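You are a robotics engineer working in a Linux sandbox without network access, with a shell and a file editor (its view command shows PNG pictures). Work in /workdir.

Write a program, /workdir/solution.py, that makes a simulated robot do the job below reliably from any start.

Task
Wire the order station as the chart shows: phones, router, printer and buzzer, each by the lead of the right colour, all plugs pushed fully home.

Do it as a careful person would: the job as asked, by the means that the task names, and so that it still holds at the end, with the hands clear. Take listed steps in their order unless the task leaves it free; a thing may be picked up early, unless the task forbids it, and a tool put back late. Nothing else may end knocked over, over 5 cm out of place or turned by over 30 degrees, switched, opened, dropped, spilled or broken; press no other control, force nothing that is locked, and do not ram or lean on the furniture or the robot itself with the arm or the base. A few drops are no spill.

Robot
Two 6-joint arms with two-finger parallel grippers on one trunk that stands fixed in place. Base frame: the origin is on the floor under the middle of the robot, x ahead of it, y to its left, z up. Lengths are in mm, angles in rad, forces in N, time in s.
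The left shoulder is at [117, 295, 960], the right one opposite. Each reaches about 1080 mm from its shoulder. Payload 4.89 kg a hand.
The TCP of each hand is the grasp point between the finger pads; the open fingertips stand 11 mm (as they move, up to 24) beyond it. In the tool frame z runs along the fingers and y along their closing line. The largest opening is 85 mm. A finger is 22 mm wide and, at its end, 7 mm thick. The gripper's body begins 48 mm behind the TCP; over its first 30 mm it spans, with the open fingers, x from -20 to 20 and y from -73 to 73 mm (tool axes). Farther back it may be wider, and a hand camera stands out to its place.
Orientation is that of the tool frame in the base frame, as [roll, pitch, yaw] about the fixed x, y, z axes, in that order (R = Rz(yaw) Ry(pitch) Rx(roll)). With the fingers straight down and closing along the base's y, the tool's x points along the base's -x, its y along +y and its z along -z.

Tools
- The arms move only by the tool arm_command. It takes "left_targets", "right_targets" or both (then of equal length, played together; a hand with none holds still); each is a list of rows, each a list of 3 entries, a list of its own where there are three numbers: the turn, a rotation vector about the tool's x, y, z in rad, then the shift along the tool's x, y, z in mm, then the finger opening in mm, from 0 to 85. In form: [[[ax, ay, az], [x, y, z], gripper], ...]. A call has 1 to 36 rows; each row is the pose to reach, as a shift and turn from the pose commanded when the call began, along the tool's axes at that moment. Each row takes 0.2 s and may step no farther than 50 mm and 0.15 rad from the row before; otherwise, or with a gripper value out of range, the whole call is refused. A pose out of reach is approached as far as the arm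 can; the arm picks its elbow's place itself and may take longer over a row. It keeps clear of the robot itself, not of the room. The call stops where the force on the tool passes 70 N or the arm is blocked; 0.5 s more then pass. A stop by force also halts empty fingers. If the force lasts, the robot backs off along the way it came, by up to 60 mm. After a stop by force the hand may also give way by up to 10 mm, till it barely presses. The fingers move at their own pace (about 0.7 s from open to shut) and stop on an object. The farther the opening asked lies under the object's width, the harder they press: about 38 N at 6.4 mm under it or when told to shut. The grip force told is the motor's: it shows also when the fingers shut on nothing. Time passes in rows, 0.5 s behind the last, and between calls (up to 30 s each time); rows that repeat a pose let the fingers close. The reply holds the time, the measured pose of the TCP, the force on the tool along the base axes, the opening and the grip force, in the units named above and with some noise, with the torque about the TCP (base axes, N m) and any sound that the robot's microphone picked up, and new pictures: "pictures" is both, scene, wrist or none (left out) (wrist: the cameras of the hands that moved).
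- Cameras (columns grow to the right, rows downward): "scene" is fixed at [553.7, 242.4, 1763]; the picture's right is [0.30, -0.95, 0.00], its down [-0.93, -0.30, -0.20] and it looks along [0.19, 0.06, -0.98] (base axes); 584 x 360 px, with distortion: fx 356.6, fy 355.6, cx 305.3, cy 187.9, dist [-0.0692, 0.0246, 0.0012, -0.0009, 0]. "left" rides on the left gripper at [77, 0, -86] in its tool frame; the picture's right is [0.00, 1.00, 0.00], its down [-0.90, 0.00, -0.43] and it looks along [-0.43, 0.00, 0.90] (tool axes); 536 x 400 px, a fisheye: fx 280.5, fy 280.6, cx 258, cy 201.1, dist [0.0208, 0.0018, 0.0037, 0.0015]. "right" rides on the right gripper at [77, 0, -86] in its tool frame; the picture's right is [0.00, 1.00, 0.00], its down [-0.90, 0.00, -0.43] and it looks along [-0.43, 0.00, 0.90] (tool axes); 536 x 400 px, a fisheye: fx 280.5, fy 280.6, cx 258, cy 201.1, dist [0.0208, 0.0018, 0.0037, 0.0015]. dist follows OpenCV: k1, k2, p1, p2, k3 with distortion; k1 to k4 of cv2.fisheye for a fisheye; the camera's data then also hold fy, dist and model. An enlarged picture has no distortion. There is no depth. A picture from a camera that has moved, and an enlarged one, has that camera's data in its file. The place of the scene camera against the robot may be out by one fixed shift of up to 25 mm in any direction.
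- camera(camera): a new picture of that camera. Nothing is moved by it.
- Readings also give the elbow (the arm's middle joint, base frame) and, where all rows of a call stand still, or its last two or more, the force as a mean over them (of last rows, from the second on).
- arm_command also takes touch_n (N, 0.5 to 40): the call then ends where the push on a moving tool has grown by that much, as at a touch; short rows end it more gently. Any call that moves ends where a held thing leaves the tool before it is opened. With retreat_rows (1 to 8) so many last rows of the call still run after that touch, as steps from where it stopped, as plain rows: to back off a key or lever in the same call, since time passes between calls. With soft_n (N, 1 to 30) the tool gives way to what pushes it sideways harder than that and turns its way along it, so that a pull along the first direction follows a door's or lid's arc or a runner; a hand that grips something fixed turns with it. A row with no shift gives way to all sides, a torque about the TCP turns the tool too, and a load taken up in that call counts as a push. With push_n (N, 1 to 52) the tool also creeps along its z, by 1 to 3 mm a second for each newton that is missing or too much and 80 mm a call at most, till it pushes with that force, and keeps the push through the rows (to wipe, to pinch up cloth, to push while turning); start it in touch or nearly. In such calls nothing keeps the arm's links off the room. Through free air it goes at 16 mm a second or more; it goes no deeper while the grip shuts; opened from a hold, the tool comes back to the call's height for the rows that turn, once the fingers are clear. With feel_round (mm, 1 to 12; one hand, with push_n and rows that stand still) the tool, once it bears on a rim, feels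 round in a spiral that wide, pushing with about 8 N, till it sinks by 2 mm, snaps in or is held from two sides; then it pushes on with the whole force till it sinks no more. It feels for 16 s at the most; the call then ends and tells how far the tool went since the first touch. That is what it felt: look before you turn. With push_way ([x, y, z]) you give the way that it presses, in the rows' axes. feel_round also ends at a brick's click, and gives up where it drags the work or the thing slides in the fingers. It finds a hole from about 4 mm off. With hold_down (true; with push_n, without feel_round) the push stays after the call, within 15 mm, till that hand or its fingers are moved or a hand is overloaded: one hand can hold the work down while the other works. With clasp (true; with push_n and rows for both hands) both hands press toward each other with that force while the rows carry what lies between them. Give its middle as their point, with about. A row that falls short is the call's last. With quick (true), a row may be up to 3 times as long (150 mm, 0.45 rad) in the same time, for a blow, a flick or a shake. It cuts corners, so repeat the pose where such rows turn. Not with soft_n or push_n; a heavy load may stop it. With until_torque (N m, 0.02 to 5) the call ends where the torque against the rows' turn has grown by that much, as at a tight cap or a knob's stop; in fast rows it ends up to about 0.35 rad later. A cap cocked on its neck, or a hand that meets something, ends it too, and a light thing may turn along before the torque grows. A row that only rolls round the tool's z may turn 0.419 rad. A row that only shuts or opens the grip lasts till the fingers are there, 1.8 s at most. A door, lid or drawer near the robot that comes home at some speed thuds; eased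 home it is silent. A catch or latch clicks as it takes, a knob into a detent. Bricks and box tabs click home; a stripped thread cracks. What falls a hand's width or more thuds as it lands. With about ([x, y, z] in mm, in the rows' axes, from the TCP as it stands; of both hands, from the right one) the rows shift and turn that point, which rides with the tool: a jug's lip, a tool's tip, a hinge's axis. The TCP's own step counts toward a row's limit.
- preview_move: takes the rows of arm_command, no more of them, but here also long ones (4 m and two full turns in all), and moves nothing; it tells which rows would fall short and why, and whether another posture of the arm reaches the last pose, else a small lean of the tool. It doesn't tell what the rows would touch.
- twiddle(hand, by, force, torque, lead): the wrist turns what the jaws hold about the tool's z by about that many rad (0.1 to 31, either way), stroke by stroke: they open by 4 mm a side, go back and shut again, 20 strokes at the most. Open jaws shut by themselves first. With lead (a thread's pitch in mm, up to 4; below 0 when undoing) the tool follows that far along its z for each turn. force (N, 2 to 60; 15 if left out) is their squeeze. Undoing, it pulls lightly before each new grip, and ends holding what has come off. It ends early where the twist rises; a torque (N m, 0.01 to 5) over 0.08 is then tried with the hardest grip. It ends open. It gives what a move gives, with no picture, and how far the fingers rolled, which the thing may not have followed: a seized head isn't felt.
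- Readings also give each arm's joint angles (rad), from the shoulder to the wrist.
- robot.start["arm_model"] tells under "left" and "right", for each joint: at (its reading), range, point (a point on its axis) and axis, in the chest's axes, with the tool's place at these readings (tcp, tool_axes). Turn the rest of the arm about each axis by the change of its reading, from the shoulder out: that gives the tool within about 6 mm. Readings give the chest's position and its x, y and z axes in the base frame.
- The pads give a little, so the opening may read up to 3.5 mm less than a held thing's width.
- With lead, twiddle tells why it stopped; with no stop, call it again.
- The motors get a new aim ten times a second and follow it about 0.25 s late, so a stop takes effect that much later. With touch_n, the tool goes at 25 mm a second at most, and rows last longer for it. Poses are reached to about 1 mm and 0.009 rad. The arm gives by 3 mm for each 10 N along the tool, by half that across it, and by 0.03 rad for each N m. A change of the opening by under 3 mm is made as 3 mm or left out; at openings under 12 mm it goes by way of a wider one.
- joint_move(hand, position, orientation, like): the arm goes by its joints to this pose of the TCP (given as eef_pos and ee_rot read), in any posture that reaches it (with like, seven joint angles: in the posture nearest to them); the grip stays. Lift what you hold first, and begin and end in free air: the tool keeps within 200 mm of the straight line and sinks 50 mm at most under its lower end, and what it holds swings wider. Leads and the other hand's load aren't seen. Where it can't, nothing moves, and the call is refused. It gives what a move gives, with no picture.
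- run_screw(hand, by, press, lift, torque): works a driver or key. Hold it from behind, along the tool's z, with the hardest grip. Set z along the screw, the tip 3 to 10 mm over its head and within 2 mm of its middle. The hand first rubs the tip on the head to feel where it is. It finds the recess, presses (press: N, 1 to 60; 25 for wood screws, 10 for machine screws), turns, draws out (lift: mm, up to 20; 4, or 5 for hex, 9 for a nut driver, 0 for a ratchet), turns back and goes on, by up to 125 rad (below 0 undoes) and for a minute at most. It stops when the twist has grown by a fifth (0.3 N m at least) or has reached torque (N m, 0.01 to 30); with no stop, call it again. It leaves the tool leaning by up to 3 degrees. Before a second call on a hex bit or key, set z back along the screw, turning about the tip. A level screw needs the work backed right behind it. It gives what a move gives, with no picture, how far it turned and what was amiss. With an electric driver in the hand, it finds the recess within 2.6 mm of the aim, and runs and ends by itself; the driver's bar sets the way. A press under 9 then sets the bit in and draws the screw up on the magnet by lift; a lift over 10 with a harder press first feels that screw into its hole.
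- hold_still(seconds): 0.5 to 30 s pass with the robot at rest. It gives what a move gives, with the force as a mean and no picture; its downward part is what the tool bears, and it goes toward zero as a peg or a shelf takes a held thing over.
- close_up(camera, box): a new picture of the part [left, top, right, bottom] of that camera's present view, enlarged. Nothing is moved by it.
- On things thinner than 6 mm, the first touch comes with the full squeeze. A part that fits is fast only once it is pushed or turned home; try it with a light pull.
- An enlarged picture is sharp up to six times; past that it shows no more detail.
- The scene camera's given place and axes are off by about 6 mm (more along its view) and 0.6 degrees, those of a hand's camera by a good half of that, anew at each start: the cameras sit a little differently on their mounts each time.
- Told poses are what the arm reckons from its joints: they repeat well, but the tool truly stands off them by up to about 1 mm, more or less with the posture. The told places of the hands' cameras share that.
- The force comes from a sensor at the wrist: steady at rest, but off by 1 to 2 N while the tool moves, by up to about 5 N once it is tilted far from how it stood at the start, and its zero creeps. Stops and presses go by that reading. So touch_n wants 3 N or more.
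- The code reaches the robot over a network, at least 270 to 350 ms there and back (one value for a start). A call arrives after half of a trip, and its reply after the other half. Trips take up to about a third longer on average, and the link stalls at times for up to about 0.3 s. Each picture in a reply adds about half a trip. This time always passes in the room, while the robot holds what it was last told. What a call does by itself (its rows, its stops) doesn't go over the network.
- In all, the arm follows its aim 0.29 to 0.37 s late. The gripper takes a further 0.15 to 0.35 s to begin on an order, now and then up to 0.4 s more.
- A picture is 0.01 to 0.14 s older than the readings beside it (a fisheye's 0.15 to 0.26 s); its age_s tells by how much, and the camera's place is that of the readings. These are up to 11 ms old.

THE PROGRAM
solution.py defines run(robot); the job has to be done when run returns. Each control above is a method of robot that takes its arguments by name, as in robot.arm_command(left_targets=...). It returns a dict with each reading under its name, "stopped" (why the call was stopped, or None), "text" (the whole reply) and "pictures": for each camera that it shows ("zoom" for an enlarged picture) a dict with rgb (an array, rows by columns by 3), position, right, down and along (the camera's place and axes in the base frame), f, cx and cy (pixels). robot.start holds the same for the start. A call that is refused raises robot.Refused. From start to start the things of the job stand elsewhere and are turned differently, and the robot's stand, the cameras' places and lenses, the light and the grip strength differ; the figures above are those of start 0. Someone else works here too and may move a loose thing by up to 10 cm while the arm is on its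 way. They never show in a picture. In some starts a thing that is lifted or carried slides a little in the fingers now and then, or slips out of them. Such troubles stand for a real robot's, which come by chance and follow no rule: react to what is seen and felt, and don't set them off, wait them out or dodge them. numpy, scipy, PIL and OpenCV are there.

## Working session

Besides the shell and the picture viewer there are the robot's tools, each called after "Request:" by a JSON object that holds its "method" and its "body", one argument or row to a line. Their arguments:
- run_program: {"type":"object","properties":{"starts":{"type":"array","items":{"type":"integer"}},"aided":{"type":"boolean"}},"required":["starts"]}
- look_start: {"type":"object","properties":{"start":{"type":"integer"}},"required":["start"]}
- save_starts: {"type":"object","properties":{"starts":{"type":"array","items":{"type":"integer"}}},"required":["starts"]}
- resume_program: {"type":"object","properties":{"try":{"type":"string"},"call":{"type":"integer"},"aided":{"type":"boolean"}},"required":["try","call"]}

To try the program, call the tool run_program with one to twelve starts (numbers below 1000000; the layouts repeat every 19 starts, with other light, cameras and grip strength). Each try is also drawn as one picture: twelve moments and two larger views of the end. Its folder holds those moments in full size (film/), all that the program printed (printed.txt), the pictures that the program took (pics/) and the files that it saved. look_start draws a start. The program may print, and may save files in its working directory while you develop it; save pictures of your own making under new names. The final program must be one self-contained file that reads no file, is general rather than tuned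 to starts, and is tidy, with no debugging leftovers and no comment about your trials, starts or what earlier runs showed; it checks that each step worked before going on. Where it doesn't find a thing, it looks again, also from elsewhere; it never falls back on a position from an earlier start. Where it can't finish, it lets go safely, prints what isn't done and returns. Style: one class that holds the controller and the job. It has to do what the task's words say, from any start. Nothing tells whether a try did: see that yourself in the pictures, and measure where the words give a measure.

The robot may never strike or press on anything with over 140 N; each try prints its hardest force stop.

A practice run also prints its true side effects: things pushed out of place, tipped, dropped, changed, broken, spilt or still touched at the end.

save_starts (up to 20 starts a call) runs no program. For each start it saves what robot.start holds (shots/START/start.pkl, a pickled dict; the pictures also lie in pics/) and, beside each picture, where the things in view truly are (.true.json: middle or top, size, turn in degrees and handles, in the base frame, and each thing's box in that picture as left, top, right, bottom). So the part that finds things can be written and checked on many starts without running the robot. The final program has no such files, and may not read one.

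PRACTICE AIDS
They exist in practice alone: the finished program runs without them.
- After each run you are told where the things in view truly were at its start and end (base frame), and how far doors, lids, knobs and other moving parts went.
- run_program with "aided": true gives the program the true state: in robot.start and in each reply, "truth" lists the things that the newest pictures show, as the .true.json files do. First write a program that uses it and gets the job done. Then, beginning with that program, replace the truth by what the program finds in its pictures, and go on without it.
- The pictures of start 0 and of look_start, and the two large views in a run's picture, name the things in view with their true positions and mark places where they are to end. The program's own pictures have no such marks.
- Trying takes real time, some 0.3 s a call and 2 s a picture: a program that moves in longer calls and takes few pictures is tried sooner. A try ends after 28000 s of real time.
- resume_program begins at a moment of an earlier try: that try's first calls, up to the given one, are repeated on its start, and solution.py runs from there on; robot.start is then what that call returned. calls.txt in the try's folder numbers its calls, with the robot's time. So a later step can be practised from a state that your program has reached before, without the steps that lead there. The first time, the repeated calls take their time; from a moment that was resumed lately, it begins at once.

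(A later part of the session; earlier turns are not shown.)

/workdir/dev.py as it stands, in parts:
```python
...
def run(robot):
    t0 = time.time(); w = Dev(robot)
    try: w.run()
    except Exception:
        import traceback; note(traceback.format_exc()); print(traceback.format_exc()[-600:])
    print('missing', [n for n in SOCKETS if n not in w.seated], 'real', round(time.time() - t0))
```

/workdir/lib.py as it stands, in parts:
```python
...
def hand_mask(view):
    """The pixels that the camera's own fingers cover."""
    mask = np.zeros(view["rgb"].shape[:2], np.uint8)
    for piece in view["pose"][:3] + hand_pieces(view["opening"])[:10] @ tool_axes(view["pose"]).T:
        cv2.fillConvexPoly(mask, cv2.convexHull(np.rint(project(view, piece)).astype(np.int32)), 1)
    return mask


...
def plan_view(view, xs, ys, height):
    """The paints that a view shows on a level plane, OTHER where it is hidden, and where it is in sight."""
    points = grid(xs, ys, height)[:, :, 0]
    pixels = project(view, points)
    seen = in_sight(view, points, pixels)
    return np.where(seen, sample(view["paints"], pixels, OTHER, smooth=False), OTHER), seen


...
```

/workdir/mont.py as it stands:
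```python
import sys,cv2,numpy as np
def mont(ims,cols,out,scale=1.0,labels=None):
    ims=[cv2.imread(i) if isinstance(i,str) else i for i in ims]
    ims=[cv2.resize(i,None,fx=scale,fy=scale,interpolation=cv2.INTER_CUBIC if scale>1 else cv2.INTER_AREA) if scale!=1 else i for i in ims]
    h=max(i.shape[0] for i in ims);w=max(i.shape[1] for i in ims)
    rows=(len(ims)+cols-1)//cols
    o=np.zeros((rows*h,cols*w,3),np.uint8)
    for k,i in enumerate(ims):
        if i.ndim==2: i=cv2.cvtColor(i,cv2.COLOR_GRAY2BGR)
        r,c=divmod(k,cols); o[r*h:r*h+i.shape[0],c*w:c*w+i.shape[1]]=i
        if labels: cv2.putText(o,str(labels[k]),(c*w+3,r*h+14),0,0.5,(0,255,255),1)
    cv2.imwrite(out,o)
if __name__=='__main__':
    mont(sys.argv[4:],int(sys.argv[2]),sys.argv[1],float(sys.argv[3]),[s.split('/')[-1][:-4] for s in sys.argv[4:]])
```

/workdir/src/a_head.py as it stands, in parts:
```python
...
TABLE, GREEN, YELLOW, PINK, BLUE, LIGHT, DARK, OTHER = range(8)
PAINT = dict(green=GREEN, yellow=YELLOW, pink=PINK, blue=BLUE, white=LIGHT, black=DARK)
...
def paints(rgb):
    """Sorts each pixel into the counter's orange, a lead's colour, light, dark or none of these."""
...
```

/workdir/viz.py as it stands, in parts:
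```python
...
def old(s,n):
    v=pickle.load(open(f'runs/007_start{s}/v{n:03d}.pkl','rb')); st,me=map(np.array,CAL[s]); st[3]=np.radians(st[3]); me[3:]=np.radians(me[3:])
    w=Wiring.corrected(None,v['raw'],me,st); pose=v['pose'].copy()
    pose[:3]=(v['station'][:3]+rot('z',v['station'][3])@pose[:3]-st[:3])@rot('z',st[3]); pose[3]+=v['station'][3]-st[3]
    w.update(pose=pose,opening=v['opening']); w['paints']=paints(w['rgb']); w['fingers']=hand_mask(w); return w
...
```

```bash
cd /workdir; cat > lg.sh <<'E'
sed -e 's/np.float64//g; s/array//g; s/stopped in row.*got/TOUCH/; s/  */ /g; s/\[ /[/g' runs/$1/log.txt | cut -c1-${2:-200}
E
sh lg.sh 008_start12 | tail -n 28 | grep -v "pull\|hole\|down"; echo =====; sh lg.sh 008_start3 150| grep -v "pull\|hole\|down\|push 0 0.*S\|hover\|grip\|held"
cat > show.py <<'E'
import sys
from viz import *
def load(run,n):
    v=pickle.load(open(f'runs/{run}/v{n:03d}.pkl','rb')); v['rgb']=cv2.imdecode(v['jpg'],1)[...,::-1].copy(); v['paints']=paints(v['rgb']); v['fingers']=hand_mask(v); return v
if __name__=='__main__':
    cols,scale=int(sys.argv[1]),float(sys.argv[2]); ims=[];lab=[]
    for a in sys.argv[3:]:
        if 'start' in a: run=a; continue
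        v=load(run,int(a)); ims.append((255*(v['rgb'][...,::-1]/255.)**0.75).astype(np.uint8)); lab.append(run.split('start')[1]+':'+a)
    mont(ims,cols,'v/a.png',scale,lab)
E
```

```text
[91] push 0 0 1:0.4/6,0,-2 3:0.9/11,2,-2
 push 0 1.2 1:0.5/6,0,-1 3:1.0/10,0,-1
 push 0 -1.2 1:0.1/6,-0,-2 3:1.2/10,1,-3
 push 1.2 0 1:-0.4/7,-0,-1 3:-0.5/14,1,-3
 push -1.2 0 1:0.2/6,1,-2 3:0.9/9,1,-2
 push 0 2.4 1:0.9/5,0,-4 3:1.3/9,-0,-4 5:2.3/11,2,-4
 push 0 -2.4 1:0.5/8,-1,-2 3:0.7/14,-0,-3
[92]green 924 ['usb-c [-117.9 325.8 4.5] [35. -1. 2.] 0.90']
[93] seen usb-c [-119. 325.7 7.6] [35. -4. 1.] 0.75
 grasp for green phone [((0.0), 'left', ([-121.06, 324.26, 5.05, 0.6 , 0. , 0.2 ]), 23.0)]
[94] hover usb-c [-119.8 325.6 5.2] [35. -2. -2.] 0.94
 grip 13.2 13.0 28.7 [-0.2 -0.1 0.7]
[95] held usb-c [-70.5 329. 55. ] [-0. -0. 0.] 0.87 moved [0.5 -0.4 0.1] 0.3
[97] push 0 0 1:-0.5/3,-0,-0 3:0.3/5,-0,-1 5:1.0/9,-0,-2
 push 0 1.2 1:-0.5/3,-1,3 3:0.5/6,-1,2 5:1.2/10,0,1
 push 0 -1.2 1:-0.2/3,0,-2 3:0.3/6,1,-3 5:1.1/9,0,-4
 push 1.2 0 1:-0.7/2,-0,-0 3:0.3/5,-0,-1 5:0.8/9,0,-2
 push -1.2 0 1:-0.1/2,-0,-0 3:0.1/7,0,-1 5:1.2/11,-1,-1
 push 0 2.4 1:-0.1/2,-0,0 3:-0.2/8,1,-1 5:-0.0/13,-0,-2
 push 0 -2.4 1:-0.2/-0,0,0 3:-0.1/7,1,-1 5:0.0/10,0,-1
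 ASTRAY [-2.8 -0.5 -2. ] -20.1, -377.0, 1374.9]
left joints allow a turn about the tool's z of: [3.316, -2.618]
chest position: [-0.0, -0.0, 960.2]
chest axes: [[1.0, -0.0001, 0.0], [0.0001, 1.0, 0.0001], [0.0, -0.0001, 1.0]]
[98][99][100]NOT DONE ['green phone'] 1017.4
=====
 out of reach ['charger 1', 'charger 2', 'charger 3', 'charger 12 V']
 out of reach ['charger 1', 'charger 2', 'charger 3', 'charger 12 V']
[1][2][3][4][5]survey left 8 0.12 [813.784 395.737 740.044 0.001] [3.046 -2.041 3.044 -0. 0.003 0.003]
[6] touch [-109.67 55.88 0.66 -0. 0. 0. ] [-0.1 0. 0.4] TOUCH
 refit 0.14 [813.926 395.81 740.699 0.001] [3.027 -1.397 2.916 0. 0.003 0.002]
[7]white 40 ['jack [-29.5 -310.7 5.5] [82. -1. 0.] 0.90', 'jack [-73.1 -304.9 5.4] [82. -1. 0.] 0.79']
[8] seen jack [-29.9 -310.8 6.2] [82. -1. 0.] 0.90
 grasp for buzzer BELL []
[9] seen jack [-74.1 -304.8 7.9] [82. -3. 1.] 0.82
 grasp for printer BELL [((4.21), 'left', ([-74.37, -307.03, 4.31, 1.44, 0. , 0.2 ]), 21.0)]
[14]white 99 ['jack [-29.7 -308.9 5.8] [82. 1. -1.] 0.69']
[15] seen jack [-30. -310.3 5.9] [82. -1. 0.] 0.75
 grasp for buzzer BELL []
[16]blue 106 ['lan [-96.5 -214.1 5.2] [78. -8. 1.] 0.86', 'lan [-53.2 -222.1 5.3] [79. -6. -1.] 0.84']
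[17] seen lan [-97.1 -214.2 6.6] [79. -5. 1.] 0.80
 grasp for router LAN [((0.81), 'left', ([-97.53, -216.31, 2.58, 1.37, 0. , 0.2 ]), 21.0)]
[22]blue 161 ['lan [-52.9 -221.7 5.2] [74. -6. -1.] 0.84']
[23] seen lan [-53.3 -221.8 5.9] [74. -5. 1.] 0.83
 grasp for printer LAN [((5.97), 'left', ([-55.06, -228.38, 4.86, 1.29, -0.12, 0.2 ]), 25.0)]
[27] push 0 0 1:1.1/2,2,-0 3:2.3/3,2,0 5:2.6/10,1,-0 7:2.5/17,1,-2 9:2.6/23,-0,-3 11:2.6/26,-2,-3 13:2.7/33,-1,-4
 push 0 1.2 1:1.1/3,-1,1 3:2.5/5,1,3 5:2.7/10,0,2 7:2.7/16,-2,0 9:3.2/19,-0,-1 11:3.3/26,-2,-1
 push 0 -1.2 1:2.0/2,0,-1 3:3.2/4,1,-1 5:4.5/6,-0,-2 7:6.6/5,0,-1 9:7.1/9,-0,-2 11:7.8/13,-1,-2 13:8.6/18,-1,-3 15:9.4/22,-1,-4 17:13.2/15,-0,-2S 19:1
[28]black 244 ['barrel [-144.2 13.5 5.2] [74. -7. 3.] 0.82', 'barrel [-186.3 26.2 5.3] [74. 1. 3.] 0.79']
[29] seen barrel [-144.9 13.2 7.2] [74. -3. -1.] 0.78
 grasp for router 12 V [((0.0), 'left', ([-145.49, 11.13, 3.21, 1.28, 0. , 0.2 ]), 22.0)]
[34]black 298 ['barrel [-186.3 26.5 5.5] [74. -3. 2.] 0.81']
[35] seen barrel [-186.6 26. 3.3] [73. -1. 4.] 0.70
 grasp for charger 12 V [((0.12), 'left', ([-187.42, 23.27, 2.49, 1.28, 0. , 0.2 ]), 22.0)]
 ASTRAY [0.8 -0.4 -2.5] ]
right_elbow: [-17.9, -377.0, 1375.9]
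left joints allow a turn about the tool's z of: [2.967, -3.142]
chest position: [0.1, 0.0, 960.0]
chest axes: [[1.0, 0.0, 0.0], [0.0, 1.0, 0.0], [0.0, 0.0, 1.0]]
 ASTRAY [0.3 1.2 4. ] elbow: [-17.9, -377.0, 1375.9]
left joints allow a turn about the tool's z of: [2.967, -3.142]
chest position: [-0.0, 0.0, 960.0]
chest axes: [[1.0, 0.0, 0.0001], [0.0, 1.0, 0.0], [-0.0001, 0.0, 1.0]]
[40]pink 355 ['usb-a [-46. -37.7 4. ] [83. 4. 3.] 0.87', 'usb-c [-89.5 -30.8 3.5] [82. -10. 2.] 0.85']
[41] seen usb-c [-90.3 -30.9 5.6] [82. -7. 0.] 0.84
 grasp for pink phone [((0.0), 'left', ([-90.67, -33.4 , 3.07, 1.43, 0. , 0.2 ]), 23.0)]
[45] push 0 0 1:0.1/2,-0,1 3:1.1/7,-1,1 5:2.5/10,-1,-0
 push 0 1.2 1:0.1/6,0,-0 3:0.1/12,1,-2
 push 0 -1.2 1:0.3/3,-1,-1 3:1.4/8,1,-1 5:2.6/10,-0,-3 7:3.3/14,0,-3 9:6.7/9,-1,-2S 11:6.8/14,-0,-2 13:6.9/20,-1,-3 15:6.9/28,0,-6
[46]pink 416 ['usb-a [-25.9 -31.7 5. ] [-17. -1. -2.] 0.88']
[47] seen usb-a [-26.9 -32. 7. ] [-17. 5. -3.] 0.75
 grasp for charger 1 [((1.61), 'left', ([-32.82, -30.13, 6.05, -0.3 , 0. , 0.55]), 27.0)]
[52]yellow 466 ['usb-c [-169.3 306.5 4.5] [99. 2. -1.] 0.92', 'usb-a [-125.9 313.5 4.6] [99. -0. -1.] 0.75']
[53] seen usb-a [-126.1 313.3 5.4] [99. -0. -2.] 0.75
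 grasp for charger 3 [((2.65), 'left', ([-126.22, 313.92, 2.49, 1.72, 0. , 0.2 ]), 27.0)]
 ASTRAY [0.2 -0.9 2.8] _elbow: [-17.9, -377.0, 1375.9]
left joints allow a turn about the tool's z of: [4.189, -1.745]
chest position: [0.0, 0.1, 959.8]
chest axes: [[1.0, 0.0, 0.0], [0.0, 1.0, 0.0001], [0.0, -0.0001, 1.0]]
[55]yellow 486 ['usb-c [-169.1 306.4 4.9] [99. 2. -1.] 0.91', 'usb-a [-124.2 313.7 4.9] [98. -4. 0.] 0.72']
[56] seen usb-a [-124.5 313.6 6.4] [98. -5. -0.] 0.74
 grasp for charger 3 [((3.49), 'left', ([-124.21, 311.27, 3.43, 1.71, 0. , 0.2 ]), 27.0)]
[60] push 0 0 1:0.2/-0,-0,1 3:2.0/1,-0,-0 5:3.1/5,-0,0 7:3.1/11,2,-3 9:3.3/17,0,-4 11:3.4/23,1,-5 13:3.5/26,1,-5
 ASTRAY [-1.1 0.1 -2.4] 
right_elbow: [-17.9, -377.0, 1375.9]
left joints allow a turn about the tool's z of: [2.793, -3.142]
chest position: [0.0, -0.0, 959.9]
chest axes: [[1.0, 0.0, 0.0], [0.0, 1.0, 0.0], [0.0, 0.0, 1.0]]
 push 0 1.2 1:0.1/-0,-0,-1 3:1.9/2,-0,1 5:3.0/6,-1,5 7:3.3/9,-0,4 9:3.4/16,-1,1 11:3.5/23,0,-0 13:3.8/30,-1,-1
 push 0 -1.2 1:1.1/0,0,0 3:2.8/3,-0,0 5:3.4/5,1,-0 7:3.7/11,1,-1 9:3.9/16,-0,-2 11:3.9/23,1,-4 13:4.0/26,0,-6
 push 1.2 0 1:0.8/1,0,0 3:1.6/6,0,0 5:1.6/11,-1,-0
 push -1.2 0 1:0.9/1,0,-0 3:2.5/4,-1,2 5:3.4/7,-2,2 7:4.2/10,-2,0 9:4.2/15,-2,-1 11:4.2/21,-1,-3 13:4.3/28,-1,-4
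 push 0 2.4 1:0.8/-0,-0,0 3:1.6/4,-1,-0 5:1.6/10,-2,-1
 push 0 -2.4 1:0.5/1,1,-0 3:1.7/3,1,-0 5:1.8/12,2,-1
[61][62]yellow 600 ['usb-c [-164.9 278.3 4.7] [95. 1. 2.] 0.90', 'usb-a [-119. -21.2 5.2] [-34. 4. 0.] 0.70']
[63] seen usb-c [-164.9 278.9 3.5] [95. 1. -2.] 0.87
 grasp for yellow phone [((0.7), 'left', ([-164.71, 276.15, 2.49, 1.65, 0. , 0.2 ]), 23.0)]
[67] push 0 0 1:0.1/2,-0,1 3:1.4/6,1,2 5:2.2/10,1,2
 push 0 1.2 1:0.6/3,-1,1 3:0.7/9,-2,0
 push 0 -1.2 1:0.4/4,-1,-2 3:1.3/6,-0,-1 5:1.9/10,-1,-3
 push 1.2 0 1:0.8/1,-0,-0 3:0.9/7,-1,-1 5:0.8/15,1,-2
 push -1.2 0 1:0.3/2,1,1 3:1.4/6,0,1 5:2.1/10,2,2
 push 0 2.4 1:0.6/1,-0,1 3:0.7/7,-0,0 5:0.6/15,1,-1
 push 0 -2.4 1:0.6/1,0,-0 3:0.6/8,2,-1 5:0.7/14,2,-2
[68][69][70]yellow 695 ['usb-c [-120.1 240. 5.1] [29. 4. 2.] 0.86', 'usb-a [-122.5 7.7 4.9] [-25. 10. 0.] 0.60']
[71] seen usb-c [-121.4 239.9 9.4] [28. 1. 1.] 0.77
 grasp for yellow phone [((2.16), 'left', ([-123.58, 238.77, 6.85, 0.49, 0. , 0.2 ]), 23.0)]
[75] push 0 0 1:0.1/3,-0,-0 3:1.0/6,1,-1 5:1.8/10,0,-2
 push 0 1.2 1:-0.3/2,-1,3 3:0.8/4,-1,2 5:1.5/11,-0,1
 push 0 -1.2 1:0.2/3,-0,-3 3:1.0/7,-0,-4 5:1.2/13,1,-5
 push 1.2 0 1:0.3/1,0,-0 3:0.3/7,1,-0 5:0.3/14,1,-2
 push -1.2 0 1:0.3/2,-0,-0 3:0.9/5,-1,-1 5:1.7/9,1,-3 7:2.9/12,0,-3 9:3.7/15,-0,-3 11:6.8/12,-0,-2S 13:6.8/18,0,-3 15:6.9/24,1,-3 17:6.9/30,1,-5
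[76]green 768 ['usb-c [-106.9 318.6 3.7] [85. -14. 4.] 0.88', 'usb-a [-46.1 271.8 4.5] [76. 20. 1.] 0.78']
[77] seen usb-c [-107.1 318.3 4.4] [85. -12. -1.] 0.75
 grasp for green phone [((2.31), 'left', ([-107.42, 315.53, 3.06, 1.49, 0.03, 0.2 ]), 23.0)]
[81] push 0 0 1:0.2/0,-1,3 3:1.7/3,0,3 5:1.9/7,0,3 7:2.1/14,2,2
 push 0 1.2 1:0.1/-0,-0,-1 3:1.6/3,1,-0 5:1.5/10,2,-2
 push 0 -1.2 1:0.2/1,-0,-0 3:1.5/3,-0,0 5:2.5/7,-0,-1 7:3.1/11,2,-1 9:4.1/13,1,-2 11:8.0/8,3,-1S 13:8.1/14,2,-2 15:8.1/20,4,-2 17:8.1/26,4,-4 19:8.2/3
[82]green 835 ['usb-a [-46.2 271.8 4.4] [78. 19. 3.] 0.79']
[83] seen usb-a [-46.8 271.7 4.3] [77. -4. -0.] 0.78
 grasp for charger 2 []
[84][85][86]NOT DONE ['charger 2', 'charger 3', 'buzzer BELL'] 858.0
```

```bash
cd /workdir; sh lg.sh 008_start3 150| grep "^\[\(2[4-6]\|5[4-9]\)\]"; python3 show.py 5 0.72 008_start12 26 27 28 29 30 008_start3 23 24 25 26 27 53 57 58 59 60 008_start12 10 16 40 99 100
```

```text
[24] hover lan [-53.9 -220.4 5.4] [74. -2. -1.] 0.96
[25] held lan [-75.5 -243. 55.6] [0. -0. -1.] 0.72 moved [-0.5 0.1 -0.1] -0.7
[26] hole printer LAN [('printer LAN', 1.18)] [0. -0.14 -0.03]
[54] hover usb-a [-127. 314.2 5. ] [99. -0. -3.] 0.84
[55]yellow 486 ['usb-c [-169.1 306.4 4.9] [99. 2. -1.] 0.91', 'usb-a [-124.2 313.7 4.9] [98. -4. 0.] 0.72']
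[56] seen usb-a [-124.5 313.6 6.4] [98. -5. -0.] 0.74
[57] hover usb-a [-125.1 314.6 5.2] [98. -2. -2.] 0.83
[58] held usb-a [-73.8 -20. 53.8] [-0. -0. 1.] 0.53 moved [-0.1 -0.3 0.2] 0.8
[59] hole charger 3 [('charger 3', 1.19)] [0. 0.05 0.08]
```

View /workdir/v/a.png

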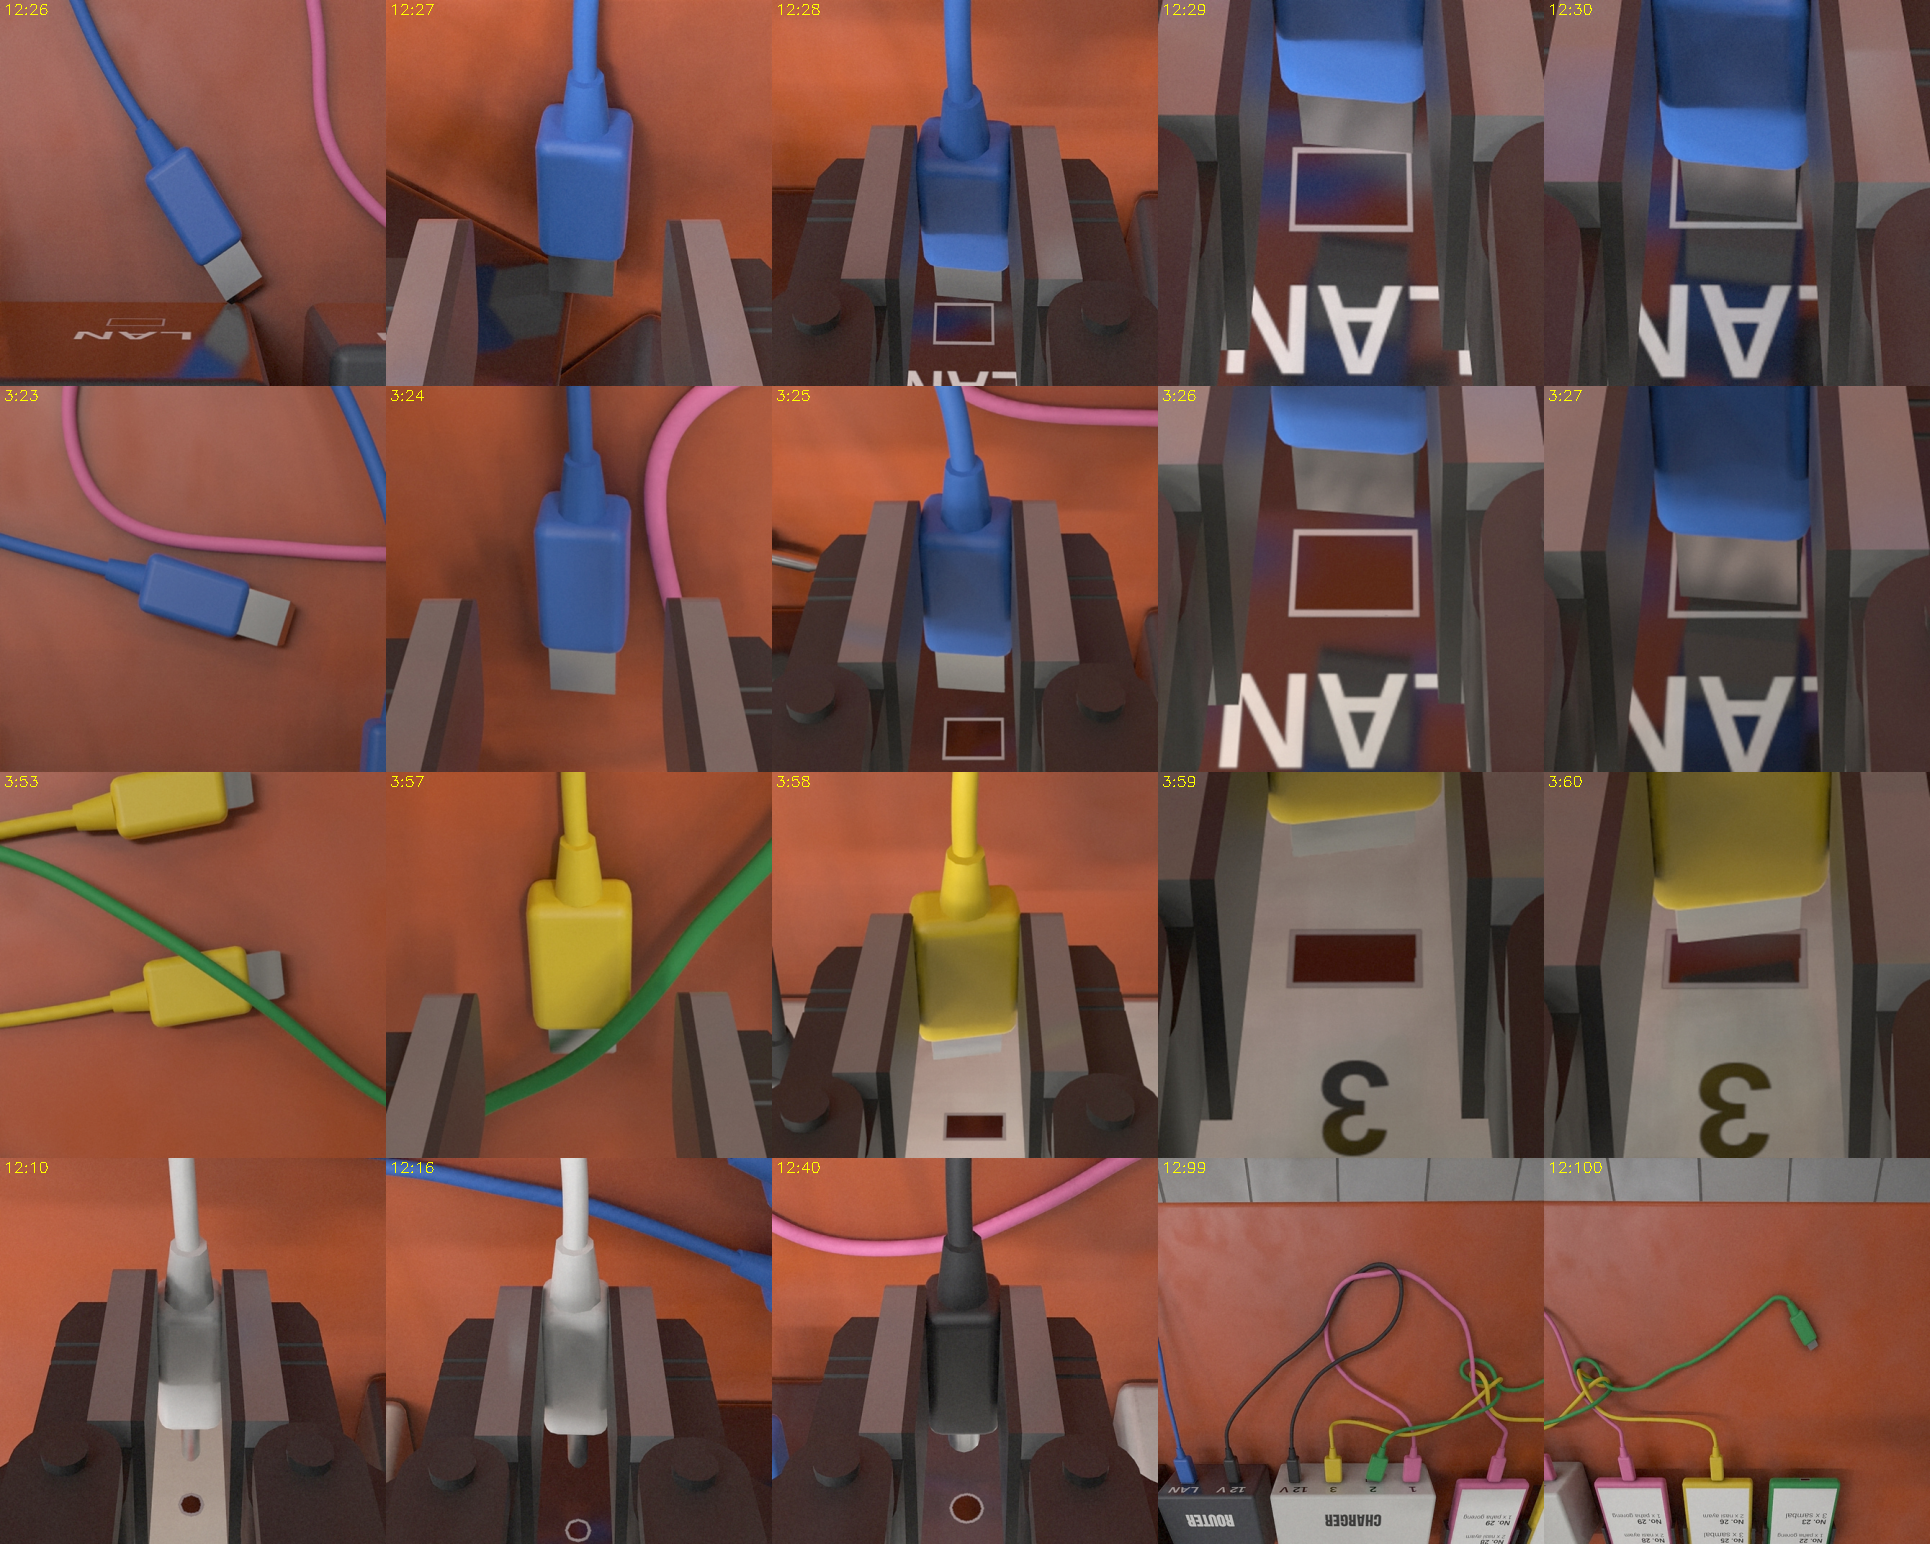

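```bash
cd /workdir; cat > t.py <<'E'
from viz import *
from scipy.sparse.csgraph import dijkstra
from scipy.sparse import coo_matrix
from scipy.ndimage import gaussian_filter1d
xs,ys=np.arange(-290,0.),np.arange(-480,430.)
for s in (20,16):
    L=np.full((len(xs),len(ys)),OTHER)
    for n in (13,12,11):
        l,seen=plan_view(old(s,n),xs,ys,2.0); L=np.where(seen,l,L)
    for c in ('green','yellow','pink','black','blue'):
        m=(L==PAINT[c]).astype(np.uint8); n,lab,st,_=cv2.connectedComponentsWithStats(m); k=1+st[1:,4].argmax(); P=np.argwhere(lab==k)
        from scipy.spatial import cKDTree
        pr=cKDTree(P).query_pairs(2.3,output_type='ndarray'); G=coo_matrix((np.linalg.norm(P[pr[:,0]]-P[pr[:,1]],axis=1),(pr[:,0],pr[:,1])),(len(P),)*2)
        d=dijkstra(G,False,0); d=dijkstra(G,False,d.argmax()); print(s,c,round(d.max()),end='; ')
E
python3 t.py
```

```text
Traceback (most recent call last):
  File "/workdir/t.py", line 9, in <module>
    l,seen=plan_view(old(s,n),xs,ys,2.0); L=np.where(seen,l,L)
                     ~~~^^^^^
  File "/workdir/viz.py", line 7, in old
    w=Wiring.corrected(None,v['raw'],me,st); pose=v['pose'].copy()
TypeError: Wiring.corrected() takes 3 positional arguments but 4 were given
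```

```bash
cd /workdir; ls; wc -l src/*; cat mk.sh dev.py lg.sh; cat src/a_head.py src/b_holes.py
```

```text
__pycache__
base.py
dev.py
lg.sh
lib.py
mk.sh
mont.py
pics
runs
shots
show.py
solution.py
src
start0
t.py
v
viz.py
  163 src/a_head.py
   47 src/b_holes.py
  226 src/c_plugs.py
   24 src/d_maps.py
  303 src/e_class.py
  258 src/f_job.py
 1021 total
cat src/a_head.py src/b_holes.py src/c_plugs.py src/d_*.py src/e_class.py src/f_*.py > lib.py
cat lib.py dev.py > solution.py


import os, pickle, time, builtins
np.set_printoptions(suppress=True, linewidth=200)
LOG = open('log.txt', 'w')
def note(*w):
    builtins.print(*w, file=LOG, flush=True)
class Dev(Wiring):
    n = 0
    def look(self, middle, radius):
        v = super().look(middle, radius)
        Dev.n += 1
        keep = {k: x for k, x in v.items() if k not in ('raw', 'paints', 'fingers', 'rgb')}
        keep['jpg'] = cv2.imencode('.jpg', v['rgb'][..., ::-1], [cv2.IMWRITE_JPEG_QUALITY, 97, cv2.IMWRITE_JPEG_SAMPLING_FACTOR, cv2.IMWRITE_JPEG_SAMPLING_FACTOR_444])[1]
        with open(f'v{Dev.n:03d}.pkl', 'wb') as f: pickle.dump(dict(keep, hand=self.hand, middle=middle, radius=radius, time=self.reply['time_s'], seated=set(self.seated)), f)
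        LOG.write(f'[{Dev.n}]')
        return v

def run(robot):
    t0 = time.time(); w = Dev(robot)
    try: w.run()
    except Exception:
        import traceback; note(traceback.format_exc()); print(traceback.format_exc()[-600:])
    print('missing', [n for n in SOCKETS if n not in w.seated], 'real', round(time.time() - t0))
sed -e 's/np.float64//g; s/array//g; s/stopped in row.*got/TOUCH/; s/  */ /g; s/\[ /[/g' runs/$1/log.txt | cut -c1-${2:-200}
"""Wires the order station: six leads, twelve plugs, each pushed home and checked.

Lengths are in mm and angles in rad.  The job is planned in the station's frame: its origin lies
on the counter at the foot of the devices' fronts, x runs into the sockets, y along the row to
the left and z up.  A hand's pose is [x, y, z, yaw, lean, tilt], taken at the fingertips: yaw is
the way a held plug points, lean a roll about that way, and tilt lays the hand back from it.
"""
import itertools
from dataclasses import dataclass, replace

import cv2
import numpy as np
from scipy.optimize import least_squares
from scipy.spatial.transform import Rotation

# The chart: each lead's colour, then the sockets of its right and its left end.
CHART = {
    "white": ("buzzer BELL", "printer BELL"),
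    "blue": ("printer LAN", "router LAN"),
    "black": ("router 12 V", "charger 12 V"),
    "pink": ("charger 1", "pink phone"),
    "yellow": ("charger 3", "yellow phone"),
    "green": ("charger 2", "green phone"),
}
# Each socket's kind and its place along the row.
SOCKETS = {
    "green phone": ("usb-c", 330.0), "yellow phone": ("usb-c", 238.0), "pink phone": ("usb-c", 146.0),
    "charger 1": ("usb-a", 60.0), "charger 2": ("usb-a", 20.0), "charger 3": ("usb-a", -20.0),
    "charger 12 V": ("barrel", -60.0), "router 12 V": ("barrel", -123.0), "router LAN": ("lan", -171.0),
    "printer LAN": ("lan", -243.0), "printer BELL": ("jack", -297.0), "buzzer BELL": ("jack", -375.0),
}
SOCKET_HEIGHT = 40.0
# Each kind: width and height of the housing; length, width and height of the pin; size of the hole.
KINDS = {
    "usb-a": dict(w=17.0, h=10.0, pin=(9.0, 12.0, 4.5), hole=(13.6, 5.9), round=False),
    "usb-c": dict(w=13.0, h=9.0, pin=(6.5, 8.3, 2.5), hole=(9.8, 3.8), round=False),
    "barrel": dict(w=12.0, h=12.0, pin=(9.0, 5.5, 5.5), hole=(6.8, 6.8), round=True),
    "lan": dict(w=15.0, h=12.0, pin=(11.8, 11.7, 8.0), hole=(13.1, 9.1), round=False),
    "jack": dict(w=11.0, h=11.0, pin=(13.4, 3.5, 3.5), hole=(4.6, 4.6), round=True),
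}
HOUSING, BOOT, EDGE = 28.0, 10.0, 2.2   # a housing's length, its boot's length, the radius of its edges
FINGERTIP = 23.6                        # beyond the TCP, with the fingers nearly shut
COUNTER = 740.0                         # a counter's usual height; the search begins there
# The devices as boxes, each by its lowest and its highest corner.
DEVICES = [box for y in (330, 238, 146) for box in (((0, y - 36, 34), (150, y + 36, 46)),
                                                    ((28, y - 30, 0), (150, y + 30, 34)),
                                                    ((55, y - 43, 0), (100, y + 43, 52)))]
DEVICES += [((0, -82, 0), (90, 82, 68)), ((0, -197, 0), (100, -97, 68)), ((85, -197, 0), (105, -97, 190)),
            ((0, -328, 0), (150, -212, 107)), ((30, -320, 0), (150, -220, 160)),
            ((0, -405, 0), (60, -345, 68)), ((8, -397, 0), (52, -353, 112)), ((135, -280, 0), (300, 200, 480))]

TABLE, GREEN, YELLOW, PINK, BLUE, LIGHT, DARK, OTHER = range(8)
PAINT = dict(green=GREEN, yellow=YELLOW, pink=PINK, blue=BLUE, white=LIGHT, black=DARK)
# Level patches by which the station is known: paint, x from and to, y from and to, z.
PATCHES = [(paint, 124, 148, y - 34, y + 34, 44) for paint, y in ((GREEN, 330), (YELLOW, 238), (PINK, 146))]
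PATCHES += [(LIGHT, 8, 118, y - 31, y + 31, 44) for y in (330, 238, 146)]
PATCHES += [(LIGHT, 2, 88, -80, 80, 66), (DARK, 2, 98, -195, -99, 66), (DARK, 2, 148, -326, -214, 105),
            (LIGHT, 1, 9, -403, -347, 66), (TABLE, -70, -6, -420, 380, 0), (TABLE, 0, 150, 420, 460, 0)]


def rot(axis, angle):
    return Rotation.from_euler(axis, angle).as_matrix()


def heading(yaw):
    return np.array([np.cos(yaw), np.sin(yaw), 0.0])


def wrap(angle):
    return (angle + np.pi) % (2 * np.pi) - np.pi


def view_of(picture):
    """A picture with its camera's place and axes as arrays."""
    view = dict(picture)
    view["position"] = np.array(picture["position"], float)
    view["axes"] = np.array([picture[k] for k in ("right", "down", "along")], float)
    return view


def project(view, points):
    """The pixels at which points show; those behind the camera land far outside the picture."""
    x, y, z = np.moveaxis((np.asarray(points, float) - view["position"]) @ view["axes"].T, -1, 0)
    if view.get("model") == "fisheye":
        r = np.hypot(x, y) + 1e-9
        t = np.arctan2(r, z)
        scale = t * np.polyval([*view["dist"][::-1], 1.0], t * t) / r
        x, y = x * scale, y * scale
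    else:
        x, y = (np.clip(v / np.maximum(z, 1e-3), -20, 20) for v in (x, y))
        if view.get("dist") is not None:
            k1, k2, p1, p2, k3 = view["dist"]
            r2 = np.minimum(x * x + y * y, 2.0)
            scale = np.polyval([k3, k2, k1, 1.0], r2)
            x, y = (x * scale + 2 * p1 * x * y + p2 * (r2 + 2 * x * x),
                    y * scale + 2 * p2 * x * y + p1 * (r2 + 2 * y * y))
    return np.stack([view["cx"] + view["f"] * x, view["cy"] + view.get("fy", view["f"]) * y], -1)


def rays(view, pixels):
    """Unit directions through pixels of a picture without distortion."""
    flat = (np.asarray(pixels, float) - [view["cx"], view["cy"]]) / view["f"]
    way = np.concatenate([flat, np.ones_like(flat[..., :1])], -1) @ view["axes"]
    return way / np.linalg.norm(way, axis=-1, keepdims=True)


def sample(image, pixels, outside=0, smooth=True):
    """An image's values at a two-dimensional array of pixels."""
    pixels = pixels.astype(np.float32)
    return cv2.remap(image, pixels[..., 0], pixels[..., 1], cv2.INTER_LINEAR if smooth else cv2.INTER_NEAREST,
                     borderValue=outside)


def grid(*spans):
    """All combinations of the given values, one axis of the result for each of them."""
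    return np.stack(np.meshgrid(*spans, indexing="ij"), -1).astype(float)


def paints(rgb):
    """Sorts each pixel into the counter's orange, a lead's colour, light, dark or none of these."""
    soft = cv2.GaussianBlur(rgb.astype(np.float32), (0, 0), 0.7)
    hue, sat, value = cv2.split(cv2.cvtColor(soft, cv2.COLOR_RGB2HSV))
    orange = ((hue < 28) | (hue > 357)) & (sat > 0.36)
    level = np.median(value[orange & (value > 50)]) if (orange & (value > 50)).mean() > 0.02 else 150.0
    out = np.full(hue.shape, OTHER, np.uint8)
    out[orange] = TABLE
    out[(sat < 0.27) & (value > 0.62 * level)] = LIGHT
    out[value < level * np.interp(sat, [0.35, 0.7], [0.55, 0.3])] = DARK
    for paint, low, high, least in ((YELLOW, 31, 66, 0.5), (GREEN, 75, 175, 0.33), (BLUE, 200, 262, 0.38),
                                    (PINK, 305, 353, 0.3)):
        out[(hue > low) & (hue < high) & (sat > least) & (value > (0.4 if paint == PINK else 0.2) * level)] = paint
    return out


def locate_station(views):
    """The station's rough place [x, y, z, yaw] in the base frame, and how well it fits (0 to 1)."""
    labelled = [(view, paints(view["rgb"])) for view in views]

    def seen(paint, points):
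        return sum(sample((label == paint).astype(np.float32), project(view, points)) for view, label in labelled)

    spots = [grid(np.linspace(x0 + 3, x1 - 3, 3), np.linspace(y0 + 3, y1 - 3, 5), z).reshape(-1, 3)
             for _, x0, x1, y0, y1, z in PATCHES]
    weights = [2.0 if patch[0] in (GREEN, YELLOW, PINK) else 1.0 for patch in PATCHES]
    cell, rim = 10.0, 52
    xs, ys = np.arange(-300, 1800, cell), np.arange(-1500, 1500, cell)
    maps = [np.sqrt(seen(patch[0], grid(xs, ys, COUNTER + patch[5])[:, :, 0])) for patch in PATCHES]
    best = (-1.0, None)
    for yaw in np.arange(-1.4, 1.41, 0.035):
        score = 0.0
        for chart, points, weight in zip(maps, spots, weights):
            for i, j, _ in np.rint(points @ rot("z", yaw).T / cell).astype(int):
                score = score + weight * chart[rim + i:len(xs) - rim + i, rim + j:len(ys) - rim + j]
        i, j = np.unravel_index(score.argmax(), score.shape)
        best = max(best, (score[i, j], [xs[rim + i], ys[rim + j], COUNTER, yaw]))
    place = np.array(best[1])
    for step in (6.0, 4.0, 2.0):
        tries = place + grid(*[(-2, -1, 0, 1, 2)] * 4).reshape(-1, 4) * [step, step, step, step / 400]
        turns = rot("z", tries[:, 3])
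        score = sum(weight * seen(patch[0], tries[:, None, :3] + points @ turns.transpose(0, 2, 1)).mean(1)
                    for patch, points, weight in zip(PATCHES, spots, weights))
        place = tries[score > score.max() - 0.1].mean(0)
    return place, score.max() / sum(weights) / len(views)


def socket_place(name):
    return np.array([0.0, SOCKETS[name][1], SOCKET_HEIGHT])


def hole_pattern(kind, res):
    """A filter that answers to a hole's light rim round its dark inside."""
    w, h = KINDS[kind]["hole"]
    size = [2 * int((side / 2 + 0.9) * res) + 1 for side in (w, h)]
    a, b = ((np.arange(4 * n) - (4 * n - 1) / 2) / (4 * res) for n in size)
    if KINDS[kind]["round"]:
        depth = np.hypot(a[None], b[:, None]) - w / 2
    else:
        depth = np.maximum(abs(a[None]) - w / 2, abs(b[:, None]) - h / 2)
    rim, inside = (cv2.resize((abs(depth - mid) < 0.33).astype(np.float32), size, interpolation=cv2.INTER_AREA)
                   for mid in (0.33, -0.33))
    return rim / rim.sum() - inside / inside.sum()


def find_holes(view, names, search, play, res=6):
    """Where the named sockets show on the fronts: all shifted by up to search, each by play more."""
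    reach = int((search + play + 9) * res)
    steps = np.arange(-reach, reach + 1) / res
    grey = np.log(view["rgb"][..., 1:].sum(2, dtype=np.float32) + 12)
    scores = []
    for name in names:
        pixels = project(view, socket_place(name) + grid(0, steps, steps)[0].transpose(1, 0, 2))
        score = cv2.filter2D(sample(grey, pixels, float(grey.mean())), -1, hole_pattern(SOCKETS[name][0], res))
        scores.append(cv2.GaussianBlur(score, (0, 0), 0.7))
    slack = 2 * int(play * res) + 1
    joint = sum(cv2.dilate(score, np.ones((slack, slack), np.uint8)) for score in scores)
    joint[np.maximum(abs(steps)[None], abs(steps)[:, None]) > search] = -np.inf
    row, column = np.argwhere(joint > joint.max() - 0.01).mean(0)
    near = np.maximum(abs(np.arange(len(steps)) - column)[None], abs(np.arange(len(steps)) - row)[:, None]) <= slack / 2 + 2
    found = {}
    for name, score in zip(names, scores):
        j, i = np.unravel_index(np.where(near, score, -np.inf).argmax(), score.shape)
        if score[j, i] > 0.25:
            shift = [np.clip((a - c) / (2 * (a + c) - 4 * b - 1e-9), -1, 1) / res
                     for a, b, c in (score[j, i - 1:i + 2], score[j - 1:j + 2, i])]
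            found[name] = socket_place(name) + [0, steps[i] + shift[0], steps[j] + shift[1]]
            DEBUG.append((name, round(float(score[j, i]), 2)))
    return found


DEBUG = []
```

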